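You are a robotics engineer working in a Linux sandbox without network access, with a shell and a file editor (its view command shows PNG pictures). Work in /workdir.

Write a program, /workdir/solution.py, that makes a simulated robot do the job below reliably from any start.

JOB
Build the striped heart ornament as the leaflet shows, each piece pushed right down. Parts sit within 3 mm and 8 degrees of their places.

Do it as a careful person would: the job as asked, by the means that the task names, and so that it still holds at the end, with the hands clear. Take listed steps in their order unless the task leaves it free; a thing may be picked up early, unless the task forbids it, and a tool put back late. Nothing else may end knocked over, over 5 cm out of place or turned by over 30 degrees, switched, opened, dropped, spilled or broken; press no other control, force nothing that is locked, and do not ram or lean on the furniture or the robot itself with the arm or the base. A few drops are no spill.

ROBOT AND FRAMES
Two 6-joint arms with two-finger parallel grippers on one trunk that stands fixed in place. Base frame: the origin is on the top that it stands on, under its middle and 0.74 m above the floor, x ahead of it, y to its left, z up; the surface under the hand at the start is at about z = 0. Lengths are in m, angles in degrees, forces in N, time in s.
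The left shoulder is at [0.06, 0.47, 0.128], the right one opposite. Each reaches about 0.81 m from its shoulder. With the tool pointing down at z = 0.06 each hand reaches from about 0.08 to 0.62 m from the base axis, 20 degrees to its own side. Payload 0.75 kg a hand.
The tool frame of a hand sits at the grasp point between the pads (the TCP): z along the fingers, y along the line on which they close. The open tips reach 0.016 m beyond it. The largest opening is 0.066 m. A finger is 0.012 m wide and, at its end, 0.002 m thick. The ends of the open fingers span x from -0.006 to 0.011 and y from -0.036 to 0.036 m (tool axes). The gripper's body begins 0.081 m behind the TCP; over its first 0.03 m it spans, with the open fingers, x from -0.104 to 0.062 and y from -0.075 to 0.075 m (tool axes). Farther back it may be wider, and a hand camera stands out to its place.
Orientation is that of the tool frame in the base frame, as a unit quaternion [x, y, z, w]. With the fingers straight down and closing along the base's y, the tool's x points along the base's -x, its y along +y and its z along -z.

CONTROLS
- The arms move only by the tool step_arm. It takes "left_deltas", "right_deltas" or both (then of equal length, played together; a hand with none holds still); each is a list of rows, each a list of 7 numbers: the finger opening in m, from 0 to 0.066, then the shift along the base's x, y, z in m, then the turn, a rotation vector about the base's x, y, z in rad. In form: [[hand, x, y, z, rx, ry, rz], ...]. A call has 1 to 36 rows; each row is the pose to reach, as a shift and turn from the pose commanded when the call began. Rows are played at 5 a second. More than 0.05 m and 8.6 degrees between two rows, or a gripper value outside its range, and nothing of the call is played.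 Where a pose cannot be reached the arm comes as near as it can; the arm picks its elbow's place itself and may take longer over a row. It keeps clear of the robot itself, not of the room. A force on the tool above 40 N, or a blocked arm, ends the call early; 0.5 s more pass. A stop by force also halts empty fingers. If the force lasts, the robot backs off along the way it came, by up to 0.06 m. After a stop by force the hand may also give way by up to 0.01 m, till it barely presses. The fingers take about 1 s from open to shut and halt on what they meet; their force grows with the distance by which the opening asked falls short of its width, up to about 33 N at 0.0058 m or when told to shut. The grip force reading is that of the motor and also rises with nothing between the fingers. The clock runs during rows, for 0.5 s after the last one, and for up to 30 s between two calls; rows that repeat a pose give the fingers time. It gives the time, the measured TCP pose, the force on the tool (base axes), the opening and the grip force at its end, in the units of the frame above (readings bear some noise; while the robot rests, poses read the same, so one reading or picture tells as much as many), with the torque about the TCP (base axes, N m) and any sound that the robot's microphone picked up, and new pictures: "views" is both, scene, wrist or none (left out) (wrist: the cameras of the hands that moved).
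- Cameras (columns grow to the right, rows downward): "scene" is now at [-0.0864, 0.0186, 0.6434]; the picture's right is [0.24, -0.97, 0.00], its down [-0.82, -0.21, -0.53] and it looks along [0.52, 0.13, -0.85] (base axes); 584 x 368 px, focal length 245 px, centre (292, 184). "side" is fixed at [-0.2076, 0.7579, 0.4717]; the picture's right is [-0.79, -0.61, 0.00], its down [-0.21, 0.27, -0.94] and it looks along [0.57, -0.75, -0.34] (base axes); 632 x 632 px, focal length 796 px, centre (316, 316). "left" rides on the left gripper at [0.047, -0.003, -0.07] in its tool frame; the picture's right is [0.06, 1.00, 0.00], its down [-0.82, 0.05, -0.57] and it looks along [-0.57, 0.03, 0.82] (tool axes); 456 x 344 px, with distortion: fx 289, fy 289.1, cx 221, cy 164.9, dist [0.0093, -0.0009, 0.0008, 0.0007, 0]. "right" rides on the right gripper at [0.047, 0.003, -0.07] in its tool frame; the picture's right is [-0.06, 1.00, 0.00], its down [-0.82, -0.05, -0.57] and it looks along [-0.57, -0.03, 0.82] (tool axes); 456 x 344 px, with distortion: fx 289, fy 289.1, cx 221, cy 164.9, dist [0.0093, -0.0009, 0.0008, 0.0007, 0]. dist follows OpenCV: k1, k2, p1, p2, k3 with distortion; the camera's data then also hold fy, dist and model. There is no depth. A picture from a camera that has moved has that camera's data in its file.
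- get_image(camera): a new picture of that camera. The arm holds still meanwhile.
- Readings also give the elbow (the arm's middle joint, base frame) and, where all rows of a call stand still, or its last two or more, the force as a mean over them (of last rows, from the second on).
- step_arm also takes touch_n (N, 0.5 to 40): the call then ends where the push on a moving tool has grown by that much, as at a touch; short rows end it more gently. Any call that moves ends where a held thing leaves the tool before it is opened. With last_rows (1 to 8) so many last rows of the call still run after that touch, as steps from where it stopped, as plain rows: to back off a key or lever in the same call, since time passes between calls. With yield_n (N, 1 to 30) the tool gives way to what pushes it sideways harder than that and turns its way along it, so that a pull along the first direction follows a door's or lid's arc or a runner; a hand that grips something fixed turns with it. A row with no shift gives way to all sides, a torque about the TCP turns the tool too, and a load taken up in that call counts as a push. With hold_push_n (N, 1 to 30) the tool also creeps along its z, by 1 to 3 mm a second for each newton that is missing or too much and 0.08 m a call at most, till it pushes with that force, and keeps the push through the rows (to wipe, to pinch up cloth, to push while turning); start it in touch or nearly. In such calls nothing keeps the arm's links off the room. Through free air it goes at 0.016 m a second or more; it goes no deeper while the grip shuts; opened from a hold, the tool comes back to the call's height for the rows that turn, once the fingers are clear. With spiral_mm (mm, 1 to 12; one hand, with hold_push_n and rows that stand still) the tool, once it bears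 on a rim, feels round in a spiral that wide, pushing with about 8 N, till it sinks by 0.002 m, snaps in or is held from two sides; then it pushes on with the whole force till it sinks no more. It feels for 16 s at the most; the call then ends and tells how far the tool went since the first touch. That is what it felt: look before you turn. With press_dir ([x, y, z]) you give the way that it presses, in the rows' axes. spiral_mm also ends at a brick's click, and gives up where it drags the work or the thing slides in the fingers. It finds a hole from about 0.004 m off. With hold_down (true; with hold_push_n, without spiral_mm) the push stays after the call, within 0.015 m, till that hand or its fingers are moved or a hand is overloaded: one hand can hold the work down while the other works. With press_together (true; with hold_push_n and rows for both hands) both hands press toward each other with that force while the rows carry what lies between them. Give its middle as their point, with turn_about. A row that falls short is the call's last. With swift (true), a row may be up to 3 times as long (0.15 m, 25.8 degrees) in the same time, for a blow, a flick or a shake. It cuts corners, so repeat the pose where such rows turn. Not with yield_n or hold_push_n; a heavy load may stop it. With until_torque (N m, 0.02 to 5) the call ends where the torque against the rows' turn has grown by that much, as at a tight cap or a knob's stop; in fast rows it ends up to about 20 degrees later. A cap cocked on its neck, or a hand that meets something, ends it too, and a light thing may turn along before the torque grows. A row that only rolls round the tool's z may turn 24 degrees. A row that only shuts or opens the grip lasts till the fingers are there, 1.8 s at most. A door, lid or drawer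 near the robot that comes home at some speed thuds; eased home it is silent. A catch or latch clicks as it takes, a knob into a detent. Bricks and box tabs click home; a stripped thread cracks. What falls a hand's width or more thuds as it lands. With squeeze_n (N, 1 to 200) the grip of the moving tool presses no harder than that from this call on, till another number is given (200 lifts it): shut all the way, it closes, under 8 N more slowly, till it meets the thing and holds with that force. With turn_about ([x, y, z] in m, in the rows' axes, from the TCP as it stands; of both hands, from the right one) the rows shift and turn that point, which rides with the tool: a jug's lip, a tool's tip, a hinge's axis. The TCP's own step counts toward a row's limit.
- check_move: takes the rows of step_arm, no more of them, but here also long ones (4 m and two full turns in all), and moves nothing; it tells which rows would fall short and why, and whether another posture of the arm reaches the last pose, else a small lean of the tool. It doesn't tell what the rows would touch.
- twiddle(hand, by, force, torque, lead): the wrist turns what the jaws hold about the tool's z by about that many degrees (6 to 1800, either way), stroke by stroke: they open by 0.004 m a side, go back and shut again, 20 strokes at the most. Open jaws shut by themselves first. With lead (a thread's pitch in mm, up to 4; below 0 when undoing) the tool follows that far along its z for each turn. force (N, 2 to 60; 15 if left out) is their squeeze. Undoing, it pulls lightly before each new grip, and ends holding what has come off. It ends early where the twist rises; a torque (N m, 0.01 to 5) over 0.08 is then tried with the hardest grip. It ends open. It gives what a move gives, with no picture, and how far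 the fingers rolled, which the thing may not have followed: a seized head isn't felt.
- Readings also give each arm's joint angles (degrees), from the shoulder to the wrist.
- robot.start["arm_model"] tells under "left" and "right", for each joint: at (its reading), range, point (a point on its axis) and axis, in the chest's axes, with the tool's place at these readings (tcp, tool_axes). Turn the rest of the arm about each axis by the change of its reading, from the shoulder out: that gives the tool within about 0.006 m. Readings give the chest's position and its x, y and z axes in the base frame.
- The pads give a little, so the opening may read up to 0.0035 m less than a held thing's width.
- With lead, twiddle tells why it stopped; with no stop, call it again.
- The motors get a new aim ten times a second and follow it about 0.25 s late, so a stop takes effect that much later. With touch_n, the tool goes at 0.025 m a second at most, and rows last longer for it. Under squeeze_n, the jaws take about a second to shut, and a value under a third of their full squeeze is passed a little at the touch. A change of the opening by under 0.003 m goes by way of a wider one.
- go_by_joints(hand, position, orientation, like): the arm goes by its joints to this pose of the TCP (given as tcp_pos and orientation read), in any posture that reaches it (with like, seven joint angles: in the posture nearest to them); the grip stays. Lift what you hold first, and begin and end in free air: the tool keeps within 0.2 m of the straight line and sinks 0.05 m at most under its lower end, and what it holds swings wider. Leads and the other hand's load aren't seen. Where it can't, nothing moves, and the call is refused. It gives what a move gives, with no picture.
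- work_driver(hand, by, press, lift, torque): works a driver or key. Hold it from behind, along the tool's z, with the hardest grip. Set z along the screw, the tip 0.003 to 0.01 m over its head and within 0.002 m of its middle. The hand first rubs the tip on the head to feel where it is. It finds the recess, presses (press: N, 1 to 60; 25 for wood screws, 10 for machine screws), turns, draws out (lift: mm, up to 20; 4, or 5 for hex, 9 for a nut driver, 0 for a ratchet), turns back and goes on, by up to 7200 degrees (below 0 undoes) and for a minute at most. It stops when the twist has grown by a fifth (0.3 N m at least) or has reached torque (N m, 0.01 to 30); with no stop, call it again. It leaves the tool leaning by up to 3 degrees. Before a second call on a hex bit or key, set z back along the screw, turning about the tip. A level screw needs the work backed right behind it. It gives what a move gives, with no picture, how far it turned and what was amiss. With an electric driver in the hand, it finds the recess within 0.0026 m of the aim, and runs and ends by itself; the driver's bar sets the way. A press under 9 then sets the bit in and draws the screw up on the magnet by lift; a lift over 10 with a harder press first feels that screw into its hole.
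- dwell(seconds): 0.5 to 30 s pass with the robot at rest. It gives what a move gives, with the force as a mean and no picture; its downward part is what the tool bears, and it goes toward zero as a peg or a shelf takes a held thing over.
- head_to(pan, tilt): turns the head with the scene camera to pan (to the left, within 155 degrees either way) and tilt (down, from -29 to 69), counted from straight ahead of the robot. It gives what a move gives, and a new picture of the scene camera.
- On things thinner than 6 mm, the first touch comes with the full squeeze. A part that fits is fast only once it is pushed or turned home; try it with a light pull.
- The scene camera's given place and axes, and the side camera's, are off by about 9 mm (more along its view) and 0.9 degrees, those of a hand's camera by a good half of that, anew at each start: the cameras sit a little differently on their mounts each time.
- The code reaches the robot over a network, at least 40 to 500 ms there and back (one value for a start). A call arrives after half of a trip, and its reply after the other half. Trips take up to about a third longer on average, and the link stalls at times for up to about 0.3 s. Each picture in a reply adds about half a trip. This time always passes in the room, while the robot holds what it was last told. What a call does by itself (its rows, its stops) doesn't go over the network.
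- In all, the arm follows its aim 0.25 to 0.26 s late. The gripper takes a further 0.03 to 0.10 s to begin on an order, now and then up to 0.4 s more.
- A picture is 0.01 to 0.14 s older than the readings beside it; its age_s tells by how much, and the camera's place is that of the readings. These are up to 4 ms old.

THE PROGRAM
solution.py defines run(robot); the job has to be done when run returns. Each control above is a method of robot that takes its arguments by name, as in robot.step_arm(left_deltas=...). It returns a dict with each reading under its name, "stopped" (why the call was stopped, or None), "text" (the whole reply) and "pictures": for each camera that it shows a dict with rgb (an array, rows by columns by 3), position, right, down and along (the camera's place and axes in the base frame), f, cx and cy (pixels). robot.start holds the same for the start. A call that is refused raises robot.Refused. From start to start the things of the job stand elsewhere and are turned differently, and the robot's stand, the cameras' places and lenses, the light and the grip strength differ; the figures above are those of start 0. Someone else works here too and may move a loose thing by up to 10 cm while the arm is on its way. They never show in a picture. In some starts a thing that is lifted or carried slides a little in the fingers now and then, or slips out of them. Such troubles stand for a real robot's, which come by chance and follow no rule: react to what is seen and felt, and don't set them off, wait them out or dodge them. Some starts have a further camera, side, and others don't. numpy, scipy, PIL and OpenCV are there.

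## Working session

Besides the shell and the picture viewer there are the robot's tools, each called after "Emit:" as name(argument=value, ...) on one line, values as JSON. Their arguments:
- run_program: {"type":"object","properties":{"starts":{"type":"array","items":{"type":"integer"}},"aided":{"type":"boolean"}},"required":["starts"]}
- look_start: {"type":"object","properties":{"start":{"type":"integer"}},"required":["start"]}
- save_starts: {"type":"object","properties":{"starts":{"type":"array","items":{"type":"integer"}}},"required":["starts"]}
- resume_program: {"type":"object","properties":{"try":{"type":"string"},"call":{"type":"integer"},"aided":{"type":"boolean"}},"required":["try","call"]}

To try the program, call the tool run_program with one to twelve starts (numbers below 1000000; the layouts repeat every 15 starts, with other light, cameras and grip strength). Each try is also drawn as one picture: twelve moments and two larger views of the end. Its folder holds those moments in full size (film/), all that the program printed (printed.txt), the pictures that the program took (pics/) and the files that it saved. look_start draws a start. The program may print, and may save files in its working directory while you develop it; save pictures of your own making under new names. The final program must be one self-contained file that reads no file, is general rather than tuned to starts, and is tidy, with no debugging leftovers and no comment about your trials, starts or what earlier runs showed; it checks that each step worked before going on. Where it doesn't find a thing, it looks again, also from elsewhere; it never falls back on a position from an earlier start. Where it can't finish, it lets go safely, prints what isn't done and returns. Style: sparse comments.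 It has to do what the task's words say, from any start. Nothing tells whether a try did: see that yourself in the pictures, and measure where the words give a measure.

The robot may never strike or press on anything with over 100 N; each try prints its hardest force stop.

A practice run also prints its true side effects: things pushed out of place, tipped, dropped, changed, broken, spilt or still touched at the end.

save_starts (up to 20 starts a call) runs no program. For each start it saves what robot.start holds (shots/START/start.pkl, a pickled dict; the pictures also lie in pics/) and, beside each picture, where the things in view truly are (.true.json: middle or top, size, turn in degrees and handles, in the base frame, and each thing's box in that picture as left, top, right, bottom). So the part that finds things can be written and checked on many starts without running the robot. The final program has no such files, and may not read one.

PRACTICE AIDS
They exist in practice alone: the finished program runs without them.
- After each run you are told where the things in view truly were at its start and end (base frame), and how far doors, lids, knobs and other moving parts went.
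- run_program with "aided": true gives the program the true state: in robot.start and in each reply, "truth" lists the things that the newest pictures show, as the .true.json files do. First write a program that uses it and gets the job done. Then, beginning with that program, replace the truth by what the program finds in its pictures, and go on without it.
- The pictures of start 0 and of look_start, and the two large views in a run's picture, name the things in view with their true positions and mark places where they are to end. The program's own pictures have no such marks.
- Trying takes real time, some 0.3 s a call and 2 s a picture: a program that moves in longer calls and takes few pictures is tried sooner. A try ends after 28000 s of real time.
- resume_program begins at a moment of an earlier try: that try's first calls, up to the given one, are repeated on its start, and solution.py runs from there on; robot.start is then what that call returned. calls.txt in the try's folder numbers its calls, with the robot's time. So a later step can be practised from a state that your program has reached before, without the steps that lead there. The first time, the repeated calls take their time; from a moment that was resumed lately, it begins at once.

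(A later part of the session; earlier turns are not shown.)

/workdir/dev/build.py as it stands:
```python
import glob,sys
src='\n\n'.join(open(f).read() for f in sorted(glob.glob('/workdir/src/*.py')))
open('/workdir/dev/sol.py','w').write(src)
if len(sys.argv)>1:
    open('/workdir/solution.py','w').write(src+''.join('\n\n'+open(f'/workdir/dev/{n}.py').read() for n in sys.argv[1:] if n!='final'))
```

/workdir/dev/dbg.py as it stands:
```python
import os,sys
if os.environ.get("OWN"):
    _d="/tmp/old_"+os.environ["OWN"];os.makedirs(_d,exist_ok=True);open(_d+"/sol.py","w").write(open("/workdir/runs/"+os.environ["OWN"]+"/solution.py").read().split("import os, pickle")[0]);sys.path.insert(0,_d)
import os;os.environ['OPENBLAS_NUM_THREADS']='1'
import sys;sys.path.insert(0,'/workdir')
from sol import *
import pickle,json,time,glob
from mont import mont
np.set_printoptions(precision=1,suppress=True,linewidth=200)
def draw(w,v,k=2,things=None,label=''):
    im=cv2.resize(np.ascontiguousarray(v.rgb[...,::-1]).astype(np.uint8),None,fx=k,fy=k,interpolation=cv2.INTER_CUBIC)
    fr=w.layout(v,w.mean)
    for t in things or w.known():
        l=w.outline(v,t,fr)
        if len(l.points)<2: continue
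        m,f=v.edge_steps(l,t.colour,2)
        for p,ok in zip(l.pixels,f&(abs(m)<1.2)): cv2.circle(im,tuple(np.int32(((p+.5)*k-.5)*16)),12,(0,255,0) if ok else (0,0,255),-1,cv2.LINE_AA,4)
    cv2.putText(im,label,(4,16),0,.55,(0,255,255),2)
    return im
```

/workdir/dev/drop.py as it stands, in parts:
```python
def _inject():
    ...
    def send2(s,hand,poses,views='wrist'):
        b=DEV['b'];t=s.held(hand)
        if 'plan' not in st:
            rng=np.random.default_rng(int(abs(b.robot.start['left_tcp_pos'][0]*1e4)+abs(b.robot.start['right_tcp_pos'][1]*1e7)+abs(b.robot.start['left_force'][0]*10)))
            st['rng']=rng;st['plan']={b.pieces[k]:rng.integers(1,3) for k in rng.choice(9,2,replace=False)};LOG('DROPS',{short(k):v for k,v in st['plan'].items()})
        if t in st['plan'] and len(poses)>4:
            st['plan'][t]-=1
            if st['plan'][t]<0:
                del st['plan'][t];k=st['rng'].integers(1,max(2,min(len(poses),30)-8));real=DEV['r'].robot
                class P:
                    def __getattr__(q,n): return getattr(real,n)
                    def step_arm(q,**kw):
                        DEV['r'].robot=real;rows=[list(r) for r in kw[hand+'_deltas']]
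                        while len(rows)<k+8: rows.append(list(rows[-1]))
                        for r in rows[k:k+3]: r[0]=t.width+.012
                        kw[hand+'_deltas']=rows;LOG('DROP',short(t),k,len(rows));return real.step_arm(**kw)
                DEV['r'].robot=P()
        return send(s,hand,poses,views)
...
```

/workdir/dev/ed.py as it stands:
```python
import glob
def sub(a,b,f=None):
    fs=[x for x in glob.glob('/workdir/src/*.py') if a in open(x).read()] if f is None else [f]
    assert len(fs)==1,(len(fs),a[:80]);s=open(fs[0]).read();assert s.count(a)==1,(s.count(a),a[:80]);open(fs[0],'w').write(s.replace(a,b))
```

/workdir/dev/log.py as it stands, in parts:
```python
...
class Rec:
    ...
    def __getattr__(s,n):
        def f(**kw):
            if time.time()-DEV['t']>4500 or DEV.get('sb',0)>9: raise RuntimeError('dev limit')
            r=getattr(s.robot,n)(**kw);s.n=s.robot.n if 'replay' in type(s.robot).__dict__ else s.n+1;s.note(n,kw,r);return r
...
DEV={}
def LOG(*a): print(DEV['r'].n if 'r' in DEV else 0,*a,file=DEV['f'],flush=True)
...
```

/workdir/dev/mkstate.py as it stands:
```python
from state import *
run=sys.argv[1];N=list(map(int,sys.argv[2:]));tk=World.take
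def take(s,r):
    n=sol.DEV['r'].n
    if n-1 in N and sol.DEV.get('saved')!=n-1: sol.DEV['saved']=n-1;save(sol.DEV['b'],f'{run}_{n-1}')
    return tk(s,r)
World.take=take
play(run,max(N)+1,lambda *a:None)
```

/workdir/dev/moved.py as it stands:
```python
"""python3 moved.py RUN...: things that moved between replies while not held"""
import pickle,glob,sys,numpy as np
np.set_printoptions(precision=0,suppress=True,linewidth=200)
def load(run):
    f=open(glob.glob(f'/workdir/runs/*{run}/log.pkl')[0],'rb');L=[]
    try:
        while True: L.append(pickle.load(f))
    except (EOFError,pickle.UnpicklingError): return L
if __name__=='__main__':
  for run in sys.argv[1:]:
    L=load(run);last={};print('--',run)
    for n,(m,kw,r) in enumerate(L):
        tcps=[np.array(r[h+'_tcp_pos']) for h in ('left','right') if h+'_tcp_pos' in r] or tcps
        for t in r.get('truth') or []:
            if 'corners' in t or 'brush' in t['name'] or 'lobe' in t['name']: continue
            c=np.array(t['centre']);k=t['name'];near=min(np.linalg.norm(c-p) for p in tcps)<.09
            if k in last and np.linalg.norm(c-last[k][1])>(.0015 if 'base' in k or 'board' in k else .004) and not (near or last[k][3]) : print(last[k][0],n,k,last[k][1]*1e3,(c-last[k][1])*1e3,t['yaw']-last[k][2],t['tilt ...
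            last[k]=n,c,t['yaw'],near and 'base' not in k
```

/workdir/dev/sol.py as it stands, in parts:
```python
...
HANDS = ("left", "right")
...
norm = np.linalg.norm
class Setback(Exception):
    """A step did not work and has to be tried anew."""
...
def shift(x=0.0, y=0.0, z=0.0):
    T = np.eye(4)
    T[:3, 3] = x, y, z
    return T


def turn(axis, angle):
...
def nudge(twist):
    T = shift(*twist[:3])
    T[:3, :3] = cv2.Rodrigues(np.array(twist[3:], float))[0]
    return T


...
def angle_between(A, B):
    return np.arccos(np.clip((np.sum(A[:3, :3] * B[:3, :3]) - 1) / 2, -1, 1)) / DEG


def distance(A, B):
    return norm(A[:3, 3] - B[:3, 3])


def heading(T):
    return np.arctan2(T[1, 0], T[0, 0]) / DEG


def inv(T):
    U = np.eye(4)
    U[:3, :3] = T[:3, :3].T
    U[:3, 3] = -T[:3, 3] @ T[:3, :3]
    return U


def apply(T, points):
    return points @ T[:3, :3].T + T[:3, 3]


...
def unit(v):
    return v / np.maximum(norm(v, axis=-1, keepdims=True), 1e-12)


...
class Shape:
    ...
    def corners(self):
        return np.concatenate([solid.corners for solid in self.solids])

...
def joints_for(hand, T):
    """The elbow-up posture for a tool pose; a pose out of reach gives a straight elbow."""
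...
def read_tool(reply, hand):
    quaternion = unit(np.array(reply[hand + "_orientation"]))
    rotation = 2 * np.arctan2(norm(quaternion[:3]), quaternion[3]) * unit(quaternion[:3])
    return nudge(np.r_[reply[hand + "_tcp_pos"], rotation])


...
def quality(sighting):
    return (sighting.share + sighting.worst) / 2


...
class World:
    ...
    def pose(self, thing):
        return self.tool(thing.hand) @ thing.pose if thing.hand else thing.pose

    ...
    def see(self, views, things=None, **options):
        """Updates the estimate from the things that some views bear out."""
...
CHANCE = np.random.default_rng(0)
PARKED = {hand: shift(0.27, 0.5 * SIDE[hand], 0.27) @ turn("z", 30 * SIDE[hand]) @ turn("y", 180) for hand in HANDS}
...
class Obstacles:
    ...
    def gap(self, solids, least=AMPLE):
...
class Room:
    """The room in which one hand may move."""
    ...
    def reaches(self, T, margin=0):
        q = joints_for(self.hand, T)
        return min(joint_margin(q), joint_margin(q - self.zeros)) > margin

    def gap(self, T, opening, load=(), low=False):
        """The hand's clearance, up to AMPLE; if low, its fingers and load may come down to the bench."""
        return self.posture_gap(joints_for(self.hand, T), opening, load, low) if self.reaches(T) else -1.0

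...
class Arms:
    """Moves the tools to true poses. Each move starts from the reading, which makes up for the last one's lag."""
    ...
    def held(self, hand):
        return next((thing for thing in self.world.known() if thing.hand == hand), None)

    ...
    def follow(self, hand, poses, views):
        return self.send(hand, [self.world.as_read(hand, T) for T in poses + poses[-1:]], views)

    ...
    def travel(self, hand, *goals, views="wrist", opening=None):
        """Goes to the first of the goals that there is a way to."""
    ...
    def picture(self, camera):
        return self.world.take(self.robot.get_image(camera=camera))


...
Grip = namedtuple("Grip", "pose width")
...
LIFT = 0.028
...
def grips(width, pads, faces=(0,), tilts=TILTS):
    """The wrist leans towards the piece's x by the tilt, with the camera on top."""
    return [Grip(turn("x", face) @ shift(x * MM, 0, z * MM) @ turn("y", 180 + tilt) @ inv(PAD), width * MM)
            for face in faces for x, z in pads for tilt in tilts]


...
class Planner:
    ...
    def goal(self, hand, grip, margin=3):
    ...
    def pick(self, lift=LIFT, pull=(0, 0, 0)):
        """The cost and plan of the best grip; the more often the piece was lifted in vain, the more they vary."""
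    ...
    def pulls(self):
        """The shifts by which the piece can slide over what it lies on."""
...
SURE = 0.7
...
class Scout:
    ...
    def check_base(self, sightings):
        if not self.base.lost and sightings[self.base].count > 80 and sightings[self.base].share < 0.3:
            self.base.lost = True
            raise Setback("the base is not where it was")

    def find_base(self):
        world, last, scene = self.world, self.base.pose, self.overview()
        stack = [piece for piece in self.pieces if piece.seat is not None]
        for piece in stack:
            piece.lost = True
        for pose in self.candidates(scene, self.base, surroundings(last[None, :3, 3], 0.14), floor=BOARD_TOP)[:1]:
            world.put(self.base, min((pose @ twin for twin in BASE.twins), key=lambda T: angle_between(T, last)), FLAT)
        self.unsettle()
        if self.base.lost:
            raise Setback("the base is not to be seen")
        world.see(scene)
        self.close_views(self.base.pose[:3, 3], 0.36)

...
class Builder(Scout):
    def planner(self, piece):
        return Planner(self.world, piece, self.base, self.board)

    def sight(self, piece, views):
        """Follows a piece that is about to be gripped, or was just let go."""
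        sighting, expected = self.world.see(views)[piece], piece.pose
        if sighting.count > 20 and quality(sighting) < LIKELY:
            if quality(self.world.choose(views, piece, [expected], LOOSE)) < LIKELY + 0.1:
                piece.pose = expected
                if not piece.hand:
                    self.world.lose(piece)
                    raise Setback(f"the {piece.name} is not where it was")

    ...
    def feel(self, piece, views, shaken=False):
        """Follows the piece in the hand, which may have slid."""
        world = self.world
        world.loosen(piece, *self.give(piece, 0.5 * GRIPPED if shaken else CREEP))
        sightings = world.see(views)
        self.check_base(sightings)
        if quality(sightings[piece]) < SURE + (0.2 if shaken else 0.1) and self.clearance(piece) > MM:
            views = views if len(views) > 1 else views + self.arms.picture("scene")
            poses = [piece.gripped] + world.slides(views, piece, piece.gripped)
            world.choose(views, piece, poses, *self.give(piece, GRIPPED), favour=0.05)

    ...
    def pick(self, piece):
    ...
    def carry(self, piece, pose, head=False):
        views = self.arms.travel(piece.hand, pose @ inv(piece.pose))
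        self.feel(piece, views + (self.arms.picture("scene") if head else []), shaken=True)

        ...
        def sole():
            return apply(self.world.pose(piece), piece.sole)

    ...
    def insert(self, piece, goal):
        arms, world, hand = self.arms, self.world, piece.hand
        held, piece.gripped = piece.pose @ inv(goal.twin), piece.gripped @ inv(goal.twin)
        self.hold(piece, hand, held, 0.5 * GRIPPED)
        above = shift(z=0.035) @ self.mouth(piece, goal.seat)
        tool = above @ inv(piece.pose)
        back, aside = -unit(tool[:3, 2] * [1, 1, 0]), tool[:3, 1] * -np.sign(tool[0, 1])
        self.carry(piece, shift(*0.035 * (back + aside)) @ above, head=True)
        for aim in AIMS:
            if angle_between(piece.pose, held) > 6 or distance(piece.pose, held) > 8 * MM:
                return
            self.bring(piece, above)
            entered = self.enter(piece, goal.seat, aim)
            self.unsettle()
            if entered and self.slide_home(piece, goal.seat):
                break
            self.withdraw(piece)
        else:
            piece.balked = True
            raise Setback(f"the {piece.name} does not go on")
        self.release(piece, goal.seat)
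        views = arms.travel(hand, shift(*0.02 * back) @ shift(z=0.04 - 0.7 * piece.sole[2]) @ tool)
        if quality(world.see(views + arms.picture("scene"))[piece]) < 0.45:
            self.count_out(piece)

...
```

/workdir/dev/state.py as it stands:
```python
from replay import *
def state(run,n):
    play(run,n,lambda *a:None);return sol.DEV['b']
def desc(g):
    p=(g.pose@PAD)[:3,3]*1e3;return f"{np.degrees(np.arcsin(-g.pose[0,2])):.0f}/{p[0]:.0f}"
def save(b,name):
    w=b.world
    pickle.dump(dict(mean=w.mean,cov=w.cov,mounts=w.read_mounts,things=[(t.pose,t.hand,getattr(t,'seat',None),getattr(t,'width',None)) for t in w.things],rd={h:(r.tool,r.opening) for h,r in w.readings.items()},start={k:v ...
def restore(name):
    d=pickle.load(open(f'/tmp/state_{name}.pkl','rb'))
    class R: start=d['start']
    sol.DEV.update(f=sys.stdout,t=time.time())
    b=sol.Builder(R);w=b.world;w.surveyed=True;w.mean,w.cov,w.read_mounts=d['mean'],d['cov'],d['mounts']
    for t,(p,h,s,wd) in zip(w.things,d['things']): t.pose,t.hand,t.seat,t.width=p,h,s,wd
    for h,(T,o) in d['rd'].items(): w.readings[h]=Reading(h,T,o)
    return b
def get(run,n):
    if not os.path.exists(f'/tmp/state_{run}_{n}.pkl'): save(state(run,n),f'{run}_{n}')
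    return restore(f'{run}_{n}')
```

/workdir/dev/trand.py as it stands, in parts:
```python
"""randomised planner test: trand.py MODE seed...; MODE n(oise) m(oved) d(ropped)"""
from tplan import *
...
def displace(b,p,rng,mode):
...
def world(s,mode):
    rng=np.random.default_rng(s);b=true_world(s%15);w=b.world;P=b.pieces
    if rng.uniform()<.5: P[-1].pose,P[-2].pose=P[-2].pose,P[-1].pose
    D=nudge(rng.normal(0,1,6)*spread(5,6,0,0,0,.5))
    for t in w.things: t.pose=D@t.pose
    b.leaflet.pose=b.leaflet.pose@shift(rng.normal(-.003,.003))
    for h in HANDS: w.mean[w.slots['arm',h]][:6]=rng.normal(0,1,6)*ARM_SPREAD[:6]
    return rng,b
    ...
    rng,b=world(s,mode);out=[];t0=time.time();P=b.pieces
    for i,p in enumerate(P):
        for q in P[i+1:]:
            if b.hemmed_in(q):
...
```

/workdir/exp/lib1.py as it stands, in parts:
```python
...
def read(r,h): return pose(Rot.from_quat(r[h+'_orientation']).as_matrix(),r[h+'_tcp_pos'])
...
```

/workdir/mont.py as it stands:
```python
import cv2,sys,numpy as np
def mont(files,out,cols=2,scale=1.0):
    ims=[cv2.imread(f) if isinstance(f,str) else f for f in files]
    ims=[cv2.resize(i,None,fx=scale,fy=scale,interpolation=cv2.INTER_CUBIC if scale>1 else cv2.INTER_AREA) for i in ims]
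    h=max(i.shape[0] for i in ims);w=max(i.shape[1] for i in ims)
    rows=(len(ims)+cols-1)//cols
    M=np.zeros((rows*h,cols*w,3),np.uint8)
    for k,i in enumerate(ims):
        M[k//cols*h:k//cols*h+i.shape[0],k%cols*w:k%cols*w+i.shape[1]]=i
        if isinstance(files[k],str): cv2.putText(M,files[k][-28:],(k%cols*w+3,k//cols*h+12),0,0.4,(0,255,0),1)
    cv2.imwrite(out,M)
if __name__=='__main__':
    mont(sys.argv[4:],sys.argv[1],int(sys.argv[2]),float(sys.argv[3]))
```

```bash
cd /workdir/dev; cat > e.py <<'E'
from ed import sub
sub('''    def foot(self, T):
''','''    @cached_property
    def long_axis(self):
        half = self.corners.max(0)
        return half * (half == half.max())

    def foot(self, T):
''')
sub('''        """The shifts by which the piece can slide over what it lies on."""
''','''        """The shifts by which the piece can slide, and their costs: pulled crosswise, it may roll over."""
''')
sub('''                yield pull
''','''                crosswise = norm(np.cross(unit(pose[:3, :3] @ shape.long_axis), unit(pull)))
                yield min(self.pick(pull=pull)[0], 60) / 3 + 8 * crosswise ** 2 + CHANCE.uniform(0, 2), pull
''')
sub('''        skin, half = apply(pose, np.concatenate([solid.skin for solid in shape.solids])), shape.corners.max(0)
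''','''        skin = apply(pose, np.concatenate([solid.skin for solid in shape.solids]))
''')
sub('''share * half * (half == half.max()))''','''share * shape.long_axis)''')
sub('''        pulls = [(min(self.pick(pull=pull)[0], 60) / 3 + CHANCE.uniform(0, 2), pull) for pull in self.pulls()]
        opening, up = self.piece.grips[0].width - 0.011, np.array([0, 0, LIFT])
''','''        pulls, opening, up = list(self.pulls()), self.piece.grips[0].width - 0.011, np.array([0, 0, LIFT])
''')
E
python3 e.py; python3 build.py; cd ..; awk '$1>=70 && $1<=112' runs/023_start84/log.txt | cut -c1-200 | grep -v "  see"
```

```text
71     mv sp[141.7   3.8  48.4] lean[ 1.  -0.6] yaw0.3 T[141   6  48] t2 y67 F [-0. -1. -6.] w 0.0286
72     mv sp[145.1   0.3 135.9] lean[-0.1  0.5] yaw0.4 T[144   3 135] t0 y67 F [-0.  1. -6.] w 0.0286
72 == set_down sp 0.052 t=700
73     mv sp[143.6 -21.4 137.2] lean[-1.2 -1.1] yaw29.9 T[143 -22 137] t2 y-83 F [ 13. -15.   3.] w 0.0286
74     mv sp[137.2 -20.1  72. ] lean[-1.3  0.7] yaw30.0 T[137 -20  71] t1 y-83 F [ 2. -2.  3.] w 0.0286
75     mv sp[139.2 -22.4  36. ] lean[0.1 0.5] yaw29.6 T[139 -23  35] t0 y-84 F [ 2. -1.  3.] w 0.0286
76     mv sp[139.1 -21.7  33.5] lean[0.1 0.6] yaw29.7 T[139 -22  32] t0 y-84 F [ 1. -2.  4.] w 0.0286
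77     mv sp[139.6 -21.7  30.4] lean[0.1 0.6] yaw29.8 T[139 -23  29] t0 y-84 F [ 1. -2.  4.] w 0.0286
78     mv sp[139.6 -22.1  27.3] lean[0.1 0.6] yaw29.8 T[139 -23  26] t0 y-84 F [ 3. -2.  5.] w 0.0286
79     mv sp[140.  -22.6  27.2] lean[-0.1  0.8] yaw29.7 T[139 -23  26] t0 y-84 F [ 0. -1.  7.] w 0.0286
80     mv sp[140.7 -23.3  27.1] lean[-0.2  1.1] yaw29.8 T[140 -24  26] t0 y-84 F [ 1. -0. 10.] w 0.0286
81     mv sp[140.8 -23.4  27.1] lean[-0.3  1.1] yaw29.6 T[140 -24  26] t0 y-84 F [ 1. -2.  4.] w 0.0286
81    press sp 0.014 0.003 -> True sp[140.8 -23.1  27.1] lean[-0.   0.4] yaw29.5 T[140 -24  26] t0 y-84
81 == let_go sp 0.052 t=739
83 == review sp t=744
85 == grasp sp right 50/[-4.  0. 12.] 0.052 t=751
93     mv sp[137.4 -27.4  39.9] lean[1.9 1.5] yaw-0.3 T[137 -33  41] t4 y-60 F [ 0.  1. -7.] w 0.0277
94     mv sp[145.5 -22.8 131.9] lean[-0.7  0.2] yaw-0.2 T[145 -28 133] t3 y-60 F [ 0.  1. -6.] w 0.0277
94 == insert sp t=777
95    ! ['right hand out of reach, approached as far as the arm can: row 26 (row 26: the arm is stretched; short by 0.001 m and 3.0 degrees)']
96    ! ['right hand out of reach, approached as far as the arm can: row 1 (row 1: the arm is stretched; short by 0.001 m and 3.0 degrees)']
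96     mv sp[  3.9  74.2 263.4] lean[-47.  -21.7] yaw10.2 T[  4  75 263] t65 y24 F [-2. -5. -1.] w 0.0277
97    choose sp -> 140:87/86 sp[  4.8  75.  264.3] lean[-47.1 -21.4] yaw9.9 T[  4  75 263] t65 y24
99    ! ['right hand out of reach, approached as far as the arm can: row 2 (row 2: joint 6 at its end (1 is at the shoulder); short by 0.003 m and 4.0 degrees)']
99     mv sp[  7.   28.3 241.6] lean[-35.6  18.7] yaw81.5 T[  6  28 240] t45 y-64 F [-1. -5. -3.] w 0.0277
99 == enter sp t=806
100    ! ['right hand out of reach, approached as far as the arm can: row 2 (row 2: joint 6 at its end (1 is at the shoulder); short by 0.004 m and 5.0 degrees)']
100     mv sp[  7.5  27.8 248.2] lean[-35.   18.7] yaw80.2 T[  6  28 246] t44 y-65 F [-2. -3.  0.] w 0.0277
101    ! ['right hand out of reach, approached as far as the arm can: row 2 (row 2: joint 6 at its end (1 is at the shoulder); short by 0.004 m and 5.0 degrees)']
101     mv sp[  6.3  28.9 252. ] lean[-34.   18.6] yaw79.0 T[  5  29 250] t43 y-66 F [ -3. -10.  -3.] w 0.0277
102    ! ['right hand out of reach, approached as far as the arm can: row 2 (row 2: joint 6 at its end (1 is at the shoulder); short by 0.021 m and 1.0 degrees)']
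102     mv sp[  5.   27.2 239.7] lean[-33.4  19.2] yaw80.2 T[  4  27 238] t42 y-66 F [-0.  2.  4.] w 0.0277
102    enter sp -> False sp[  5.   27.2 239.4] lean[-33.4  19.2] yaw80.2 T[  4  27 238] t42 y-66
102 == withdraw sp t=816
105    ! ['right hand out of reach, approached as far as the arm can: row 2 (row 2: joint 6 at its end (1 is at the shoulder); short by 0.003 m and 5.0 degrees)']
105     mv sp[  5.4  26.1 233.9] lean[-32.9  20. ] yaw80.3 T[  5  26 232] t42 y-66 F [ -3. -13.  -4.] w 0.0277
105 == enter sp t=823
106    ! ['right hand out of reach, approached as far as the arm can: row 2 (row 2: joint 6 at its end (1 is at the shoulder); short by 0.003 m and 5.0 degrees)']
106     mv sp[  6.7  26.7 235.7] lean[-31.9  19.8] yaw79.2 T[  6  26 234] t41 y-67 F [ -4. -12.  -4.] w 0.0277
107    ! ['right hand out of reach, approached as far as the arm can: row 2 (row 2: joint 6 at its end (1 is at the shoulder); short by 0.004 m and 5.0 degrees)']
107     mv sp[  9.1  26.5 236.3] lean[-31.1  20.2] yaw78.3 T[  8  27 235] t41 y-68 F [ -3. -12.  -4.] w 0.0277
108    ! ['right hand out of reach, approached as far as the arm can: row 2 (row 2: joint 6 at its end (1 is at the shoulder); short by 0.007 m and 0.0 degrees)']
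108     mv sp[  7.9  26.  223.4] lean[-30.2  20.9] yaw79.1 T[  7  26 222] t40 y-68 F [0. 3. 4.] w 0.0277
108    enter sp -> False sp[  8.   25.9 223.4] lean[-30.2  20.9] yaw79.0 T[  7  26 222] t40 y-68
108 == withdraw sp t=832
110    choose sp -> 122:92/89 sp[  8.   25.9 223. ] lean[-30.2  20.9] yaw78.9 T[  7  26 221] t40 y-68
111    ! ['right hand out of reach, approached as far as the arm can: row 2 (row 2: joint 6 at its end (1 is at the shoulder); short by 0.003 m and 5.0 degrees)']
111     mv sp[  8.   24.3 218.6] lean[-29.7  21.6] yaw79.0 T[  7  24 217] t40 y-68 F [ -2. -13.  -4.] w 0.0277
111 == enter sp t=840
112    ! ['right hand out of reach, approached as far as the arm can: row 2 (row 2: joint 6 at its end (1 is at the shoulder); short by 0.003 m and 5.0 degrees)']
112     mv sp[  8.7  24.6 219.9] lean[-28.5  21.6] yaw78.0 T[  8  25 218] t39 y-69 F [ -3. -13.  -4.] w 0.0277
```

```bash
cd /workdir/dev; cat > t9.py <<'E'
from dbg import *
from moved import load
np.set_printoptions(precision=1,suppress=True,linewidth=200)
L=load('023_start84');h='right'
for n in (93,94,95,96,99,134,135,136,137):
    m,kw,r=L[n]
    if m=='step_arm': print(n,r[h+'_joint angles'],joints_for(h,read_tool(r,h)))
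T=read_tool(L[94][2],h)
for k,row in enumerate(L[95][1]['right_deltas']):
    U=nudge(np.r_[T[:3,3]+row[1:4],row[4:]]);U[:3,:3]=U[:3,:3]@T[:3,:3];print(k+1,joints_for(h,U))
print(L[95][2]['text'][:900])
E
python3 t9.py
```

```text
93 [40.2, 39.8, 0.0, 76.7, 55.5, 43.8, 91.7] [40.2 39.9 76.5 55.3 44.  91.9]
94 [40.2, 34.0, 0.0, 69.2, 47.3, 50.4, 102.8] [ 40.2  34.   69.1  47.2  50.5 102.9]
95 [65.8, 45.8, 0.0, 15.5, 4.6, 85.6, 57.2] [65.8 46.4 14.3  4.5 86.2 57.4]
96 [66.0, 46.5, 0.0, 14.1, 3.7, 87.1, 54.2] [66.1 46.5 14.2  3.5 87.  54.3]
99 [75.7, 20.1, 0.0, 74.4, -45.0, 46.8, 173.4] [ 75.7  20.   74.4 -45.1  46.9 173.5]
137 [79.3, 25.1, 0.0, 76.4, -38.9, 86.2, 6.9] [ 79.3  25.   76.5 -38.9  86.    7. ]
1 [ 40.9  33.8  68.3  46.4  50.8 104.3]
2 [ 42.5  33.4  66.5  44.5  51.6 107.6]
3 [ 44.9  32.8  63.8  41.8  52.7 112.3]
4 [ 47.3  32.2  61.2  39.1  53.8 117. ]
5 [ 49.7  31.5  58.6  36.4  55.  121.7]
6 [ 52.   30.9  56.   33.8  56.1 126.4]
7 [ 54.4  30.2  53.3  31.1  57.2 131.1]
8 [ 56.7  29.6  50.7  28.4  58.3 135.8]
9 [ 58.4  29.1  48.9  26.5  59.1 139.1]
10 [ 59.1  28.9  48.1  25.7  59.4 140.5]
11 [ 59.3  29.1  47.9  25.2  59.7 138.8]
12 [ 59.6  29.5  47.3  24.   60.4 134.9]
13 [ 60.1  30.1  46.4  22.3  61.4 129.3]
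14 [ 60.7  30.7  45.6  20.7  62.3 123.7]
15 [ 61.2  31.2  44.7  19.   63.3 118.1]
16 [ 61.7  31.8  43.9  17.3  64.3 112.5]
17 [ 62.3  32.4  43.   15.7  65.2 106.9]
18 [ 62.8  33.   42.1  14.   66.2 101.3]
19 [63.3 33.5 41.3 12.3 67.2 95.7]
20 [63.9 34.1 40.4 10.6 68.1 90.1]
21 [64.4 34.7 39.6  8.9 69.1 84.4]
22 [64.9 35.2 38.8  7.3 70.  78.8]
23 [65.5 35.8 37.9  5.6 70.9 73.2]
24 [66.  36.4 37.1  3.9 71.9 67.6]
25 [66.5 36.9 36.3  2.3 72.8 62. ]
26 [67.1 37.5 35.5  0.6 73.7 56.4]
27 [67.6 38.  34.7 -1.1 74.6 50.7]
28 [68.2 38.6 33.9 -2.7 75.5 45.1]
29 [68.7 39.1 33.1 -4.4 76.4 39.5]
30 [69.2 39.7 32.3 -6.1 77.3 33.8]
clock: 375.9
left_tcp_pos: [0.2783, 0.4918, 0.2934]
left_orientation: [-0.243, 0.968, -0.025, -0.051]
left_force: [2.2, 0.0, 0.7]
left_ft_torque: [0.01, 0.01, 0.02]
left_width: 0.0515
left_finger_force: 0.1
left_joint angles: [-8.9, -21.6, 0.0, 99.5, 3.6, 107.6, 20.2]
left_elbow: [0.0061, 0.4619, 0.4289]
right_tcp_pos: [0.3038, 0.1098, 0.2713]
right_orientation: [-0.079, 0.955, 0.268, 0.102]
right_force: [-1.9, -4.5, -1.9]
right_ft_torque: [0.27, -0.02, 0.03]
right_width: 0.0277
right_finger_force: 32.9
right_joint angles: [65.8, 45.8, 0.0, 15.5, 4.6, 85.6, 57.2]
right_elbow: [0.165, -0.2359, 0.294]
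right hand out of reach, approached as far as the arm can: row 26 (row 26: the arm is stretched; short by 0.001 m and 3.0 degrees)
right joints allow a turn about the tool's z of: [110.0, -230.0]
chest position: [0.0, 0.0002, 0.128]
chest axes: [[1.0, 0.0, 0.0], [0.0, 1.0, 0.0], [0.0, 0.0, 1.
```

```bash
cd /workdir/dev; OWN=023_start84 python3 mkstate.py 023_start84 94 2>&1 | tail -1; cat > t9.py <<'E'
from state import *
np.set_printoptions(precision=1,suppress=True,linewidth=200)
b=get('023_start84',94);p=b.pieces[1];pl=b.planner(p);h='right';g=Grip(inv(p.pose),p.width);room=pl.rooms[h];print(desc(g),room.zeros)
for tw in pl.upright:
    down=b.base.pose@p.seats[0]@tw@g.pose;way=[shift(z=z)@down for z in np.linspace(0,p.stroke+.03,4)]
    tool=shift(z=.005)@way[-1];back, aside = -unit(tool[:3, 2] * [1, 1, 0]), tool[:3, 1] * -np.sign(tool[0, 1])
    print(joints_for(h,down),joints_for(h,way[-1]),joints_for(h,shift(*.035*(back+aside))@tool),round(1e3*min(room.gap(T,g.width+.03,low=True) for T in way)))
G=pl.goal(h,g,0);print(G.cost,heading(G.twin))
E
python3 t9.py
```

```text
replay ended at 96
1/0 [-0.2  0.5 -0.5  1.4  0.9  4. ]
[ 79.   41.4  70.  -51.6  69.3 -82.4] [  79.    36.1   46.7  -47.2   88.2 -104.5] [  83.3   54.5   11.2  -49.3  102.7 -114.4] 4
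[ 75.1  29.1  92.4 -60.5  38.6 -93.2] [  75.1   19.    74.5  -40.4   56.9 -122.3] [  81.4   19.8   72.7  -42.4   61.9 -117.7] 2
[  66.2   23.5  102.2  -41.8    9.1 -136.1] [  66.2   11.9   84.9  -10.3   36.  -169.2] [  72.1    6.3   91.8  -17.7   36.2 -159.1] -1000
[56.2 25.9 98.  62.3 26.3 94.7] [ 56.2  15.   80.5  32.9  46.3 130.3] [ 57.7   5.4  92.9  33.3  43.1 129.9] 3
[50.1 35.6 80.7 55.1 57.  80. ] [ 50.1  27.7  60.8  45.4  75.  103.3] [47.4 17.5 76.1 46.9 73.4 97.6] 1
[49.1 52.3 49.1 47.1 88.9 72.6] [ 49.1  55.4  11.2  52.2 111.9  99.4] [ 44.7  43.4  32.6  49.8 109.2  88.8] -1000
[ 51.9  71.9  11.2  44.3 121.1  66.2] [ 51.9  57.7  11.2  52.  130.6  79.3] [ 51.3  58.6  11.2  51.3 130.4  77.9] -1000
[ 56.8  72.4  11.2  30.9 136.2  40.6] [ 56.8  59.2  11.2  40.8 147.   53.1] [ 58.   59.9  11.2  40.9 145.7  53.7] -1000
[ 62.8  72.6  11.2   5.9 143.9   5. ] [ 62.8  59.7  11.2   8.8 156.7   8.3] [ 65.3  60.2  11.2  13.  155.8  13.7] -1000
[ 69.   72.6  11.2 -22.5 140.3 -33.7] [ 69.   59.5  11.2 -31.3 152.  -44.3] [ 72.5  59.6  11.2 -26.8 153.6 -37.9] -1000
[ 74.4  72.2  11.2 -40.3 127.6 -63. ] [ 74.4  58.4  11.2 -49.3 137.4 -76.1] [ 78.6  58.   11.2 -48.1 140.7 -72.7] -1000
[ 78.3  66.1  22.1 -46.5 106.1 -80.5] [ 78.3  56.5  11.2 -53.1 119.4 -97.5] [ 82.6  55.3  11.2 -54.  123.4 -95.9] -1000
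24.6744916313638 0.0
```

```bash
cd /workdir/dev; cat > e.py <<'E'
from ed import sub
sub('''        room = Room(self.world, hand)
        for wanted in''','''        room = Room(self.world, hand)
        goals = [goal for goal in goals if room.reaches(goal, -3)]
        for wanted in''')
sub('''        return self.follow(hand, poses, views)

    def park''','''        pictures = self.follow(hand, poses, views)
        if angle_between(self.world.tool(hand), poses[-1]) > 12:
            raise Setback(f"the {hand} arm has fallen short")
        return pictures

    def park''')
sub('''    def carry(self, piece, pose, head=False):
        views = self.arms.travel(piece.hand, pose @ inv(piece.pose))
''','''    def carry(self, piece, *poses, head=False):
        views = self.arms.travel(piece.hand, *[pose @ inv(piece.pose) for pose in poses])
''')
sub('''shift(*0.035 * (back + aside)) @ above, head=True)''','''shift(*0.035 * (back + aside)) @ above, above, head=True)''')
sub('''            piece.balked = True
            raise Setback(f"the {piece.name} does not go on")''','''            raise Setback(f"the {piece.name} does not go on")''')
sub('''            return self.insert(piece, goal)
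''','''            try:
                return self.insert(piece, goal)
            except Setback:
                piece.balked = bool(piece.hand)
                raise
''')
E
python3 e.py; python3 build.py; cat > t9.py <<'E'
# how far from the last row do long travels end?
from dbg import *
from moved import load
E=[]
for run in sorted(os.listdir('../runs')):
    if not run.startswith(('017','023')): continue
    L=load(run);last={}
    for n,(m,kw,r) in enumerate(L):
        for h in HANDS:
            if h+'_deltas' in kw and 5<len(kw[h+'_deltas'])!=30 and 'out of reach' not in r['text'] and len(L[n-1][1].get(h+'_deltas',[]))!=30:
                T=last[h];row=kw[h+'_deltas'][-1];U=nudge(np.r_[T[:3,3]+row[1:4],row[4:]]);U[:3,:3]=U[:3,:3]@T[:3,:3];R=read_tool(r,h);E.append((angle_between(U,R),distance(U,R)*1e3))
            if h+'_tcp_pos' in r: last[h]=read_tool(r,h)
        if m=='step_arm' and 'out of reach' in r['text'] and run not in('023_start82','023_start84'): print(run,n,r['text'].split('out of reach')[1][35:130].split('\n')[0])
print(len(E),np.percentile(E,[50,90,99,100],axis=0))
E
python3 t9.py
```

```text
2036 [[ 1.  5.]
 [ 2. 16.]
 [ 4. 23.]
 [ 5. 29.]]
```

```bash
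cd /workdir/dev; cat > e.py <<'E'
from ed import sub
sub('''        views = arms.travel(hand, shift(*0.02 * back) @ shift(z=0.04 - 0.7 * piece.sole[2]) @ tool)
        if quality(world.see(views + arms.picture("scene"))[piece]) < 0.45:
''','''        views = arms.travel(hand, shift(*0.02 * back) @ shift(z=0.04 - 0.7 * piece.sole[2]) @ tool, world.tool(hand))
        if quality(self.watch(views + arms.picture("scene"))[piece]) < 0.45:
''')
sub('''        sightings = world.see(views)
        self.check_base(sightings)
        if quality(sightings[piece]) < SURE''','''        if quality(self.watch(views)[piece]) < SURE''')
sub('''    def find_base(self):
''','''    def watch(self, views):
        sightings = self.world.see(views)
        self.check_base(sightings)
        return sightings

    def find_base(self):
''')
sub('''sighting, expected = self.world.see(views)[piece], piece.pose''','''sighting, expected = self.watch(views)[piece], piece.pose''')
s=open('trand.py').read()
s=s.replace("    for i,p in enumerate(P):\n","    if mode=='b': displace(b,b.base,rng,'m');out.append((b.base.pose[:2,3]*1e3).round())\n    for i,p in enumerate(P):\n")
open('trand.py','w').write(s)
E
python3 e.py; python3 build.py; grep -h "  see" ../runs/0{17,23}_*/log.txt | grep -o "see [a-z]* ba[0-9]*:[0-9]*/[0-9]*" | awk -F'[ a:/]+' '$4>80 && $5<60' | sort | uniq | head -40;  (python3 trand.py b $(seq 0 2 29) > /tmp/trand_b0.txt 2>&1 &); timeout 560 python3 trand.py b $(seq 1 2 29) > /tmp/trand_b1.txt 2>&1; cat /tmp/trand_b[01].txt | cut -c1-230
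```

```text
0 [364.  52.] do:l50 sp:l25>r50 pu:r40 bl:l20 wh:r40g6 te:l20 pi:r40 fi:l30 se:l30 17
2 [355.  68.] do:l50 sp:l50 pu:l40 bl:l30 wh:r10>l30 te:l30 pi:r-30>l40 fi:r40 se:l30 10
4 [359.  99.] [EARLY sp 7] do:l50 sp:r50 pu:r40 bl:l40 wh:r-30>l40 te:l30 pi:r40 fi:l20 se:l30 57
6 [272.  41.] do:l50 sp:l52 pu:r40 bl:l30 wh:r30 te:l30 pi:r30 fi:l30 se:r30 4
8 [285. -73.] do:l50 sp:r52 pu:l-30>l40 bl:l40 wh:r30 te:l-30>l40 pi:r30 fi:l30 se:l-0>r40 8
10 [ 282. -119.] do:l50 sp:r-0>r50 pu:r10>r40 bl:l40 _wh:l30>meet2>30/12 te:l40 pi:r20 fi:l40 se:r30 95
12 [269. -48.] do:r50 sp:r52 _pu:l30g4>meet4>50/20 bl:l-45>r30 wh:r20 te:l-15>r40 pi:r20 fi:r30 se:l-15>r30 24
14 [358. 103.] do:l50 sp:r48c9 pu:r40 bl:l30 wh:r-15>r40 te:l30 pi:l40 fi:l30 se:r-45>l40 8
1 [263.  49.] do:l50 sp:l50 pu:r-30>r40 bl:l20 wh:r20 te:l30 pi:r30 fi:l20 se:l-30>l30 7
3 [287. -28.] do:r50 sp:r50 pu:r40 bl:l40 wh:r30 te:l-15>l40 pi:l10>l40 fi:r-15>r30 se:l30 10
5 [381.  65.] do:l50 sp:r50c6 pu:r-15>l40 bl:l30 wh:r-45>l40 te:l30 pi:r-30>l40 fi:l20 se:l30 10
7 [361.  48.] do:l50 sp:r50 pu:r40 bl:l30 wh:r30 te:l30 pi:r40 fi:l30 se:r40 5
9 [369.  63.] [EARLY sp 4] do:l50 sp:l50 pu:r10>r40 bl:l30 wh:r-30>r40 te:l30 pi:r40 fi:l30 se:r40 39
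11 [337. 108.] do:l50 sp:l-0>l50 pu:r40 bl:l30 wh:r-15>l40 te:l20 pi:l30 fi:l30 se:l20 19
13 [345.  43.] [EARLY se 2] do:l50 sp:l-0>r50 pu:r40 bl:l20 wh:r30 te:l30 pi:r30 fi:l20 se:l30 24
15 [400.  10.] do:r50 sp:r25>r50 pu:r40 bl:l20 wh:r40g6 te:l20 pi:r40 fi:l30 se:l40 47
17 [319.  83.] do:l50 sp:l50 pu:l40 bl:l20 wh:r30 te:l30 pi:r40 fi:l30 se:r40 6
19 [358. -18.] do:l50 sp:l50 pu:r40 bl:l30 wh:r20 te:l30 pi:r30 fi:r30 se:l30 5
21 [270.   4.] do:l50 sp:l50 pu:r40 bl:l30 wh:r30 te:l20 pi:r30 fi:l30 se:r30 5
23 [287. -14.] do:r50 sp:l52 pu:l20>r40 bl:l-30>r40 wh:r20 te:l-30>r30 pi:r30 fi:l-15>r40 se:l-15>r40 15
25 [268. -98.] do:r50 sp:r50 pu:r10>r40 bl:l30 _wh:r40>meet2>40/0 te:l40 pi:r30 fi:r30 se:l30 25
27 [356.  10.] do:l50 sp:r50 _pu:l30>meet4>50/20 bl:l20 wh:r30 te:l20 pi:r30 fi:l30 se:r30 24
29 [369.  64.] [EARLY fi 23] do:l50 sp:r50 pu:r40 bl:l20 wh:r40 te:l30 pi:r40 fi:l20 se:l30 7
```

```bash
cd /workdir/dev; cat > fake.py <<'E'
def _fake():
    """makes the estimate of the base jump, as if the base had been moved the other way"""
    send=Arms.send;st={}
    def send2(s,hand,poses,views='wrist'):
        b=DEV['b'];t=s.held(hand)
        if 'k' not in st:
            rng=st['rng']=np.random.default_rng(int(abs(b.robot.start['left_tcp_pos'][0]*1e4)+abs(b.robot.start['right_tcp_pos'][0]*1e7)))
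            st['k']=rng.choice([0,0,0,1,3,5]);st['held']=st['k']==0 or rng.uniform()<.5;LOG('FAKE',st['k'],st['held'])
        stack=[p for p in b.pieces if p.seat is not None]
        if len(stack)==st['k'] and bool(t)==st['held'] and 'done' not in st and (t or distance(poses[-1],PARKED[hand])<.05):
            st['done']=1;a=st['rng'].uniform(0,6.3);B=b.base.pose;D=shift(*st['rng'].uniform(.04,.1)*np.array([np.cos(a),np.sin(a)]))@B@turn('z',st['rng'].uniform(-8,8))@inv(B)
            for p in stack+[b.base]: p.pose=D@p.pose
            LOG('JUMP',(b.base.pose-B)[:2,3]*1e3)
        return send(s,hand,poses,views)
    Arms.send=send2
_fake()
E
sed -i "s/DEV.get('sb',0)>9/DEV.get('sb',0)>14/" log.py; sed -i "s/rng.choice(9,2,replace=False)/rng.choice(9,1,replace=False)/" drop.py; python3 build.py log drop fake
```

```text
(no output)
```

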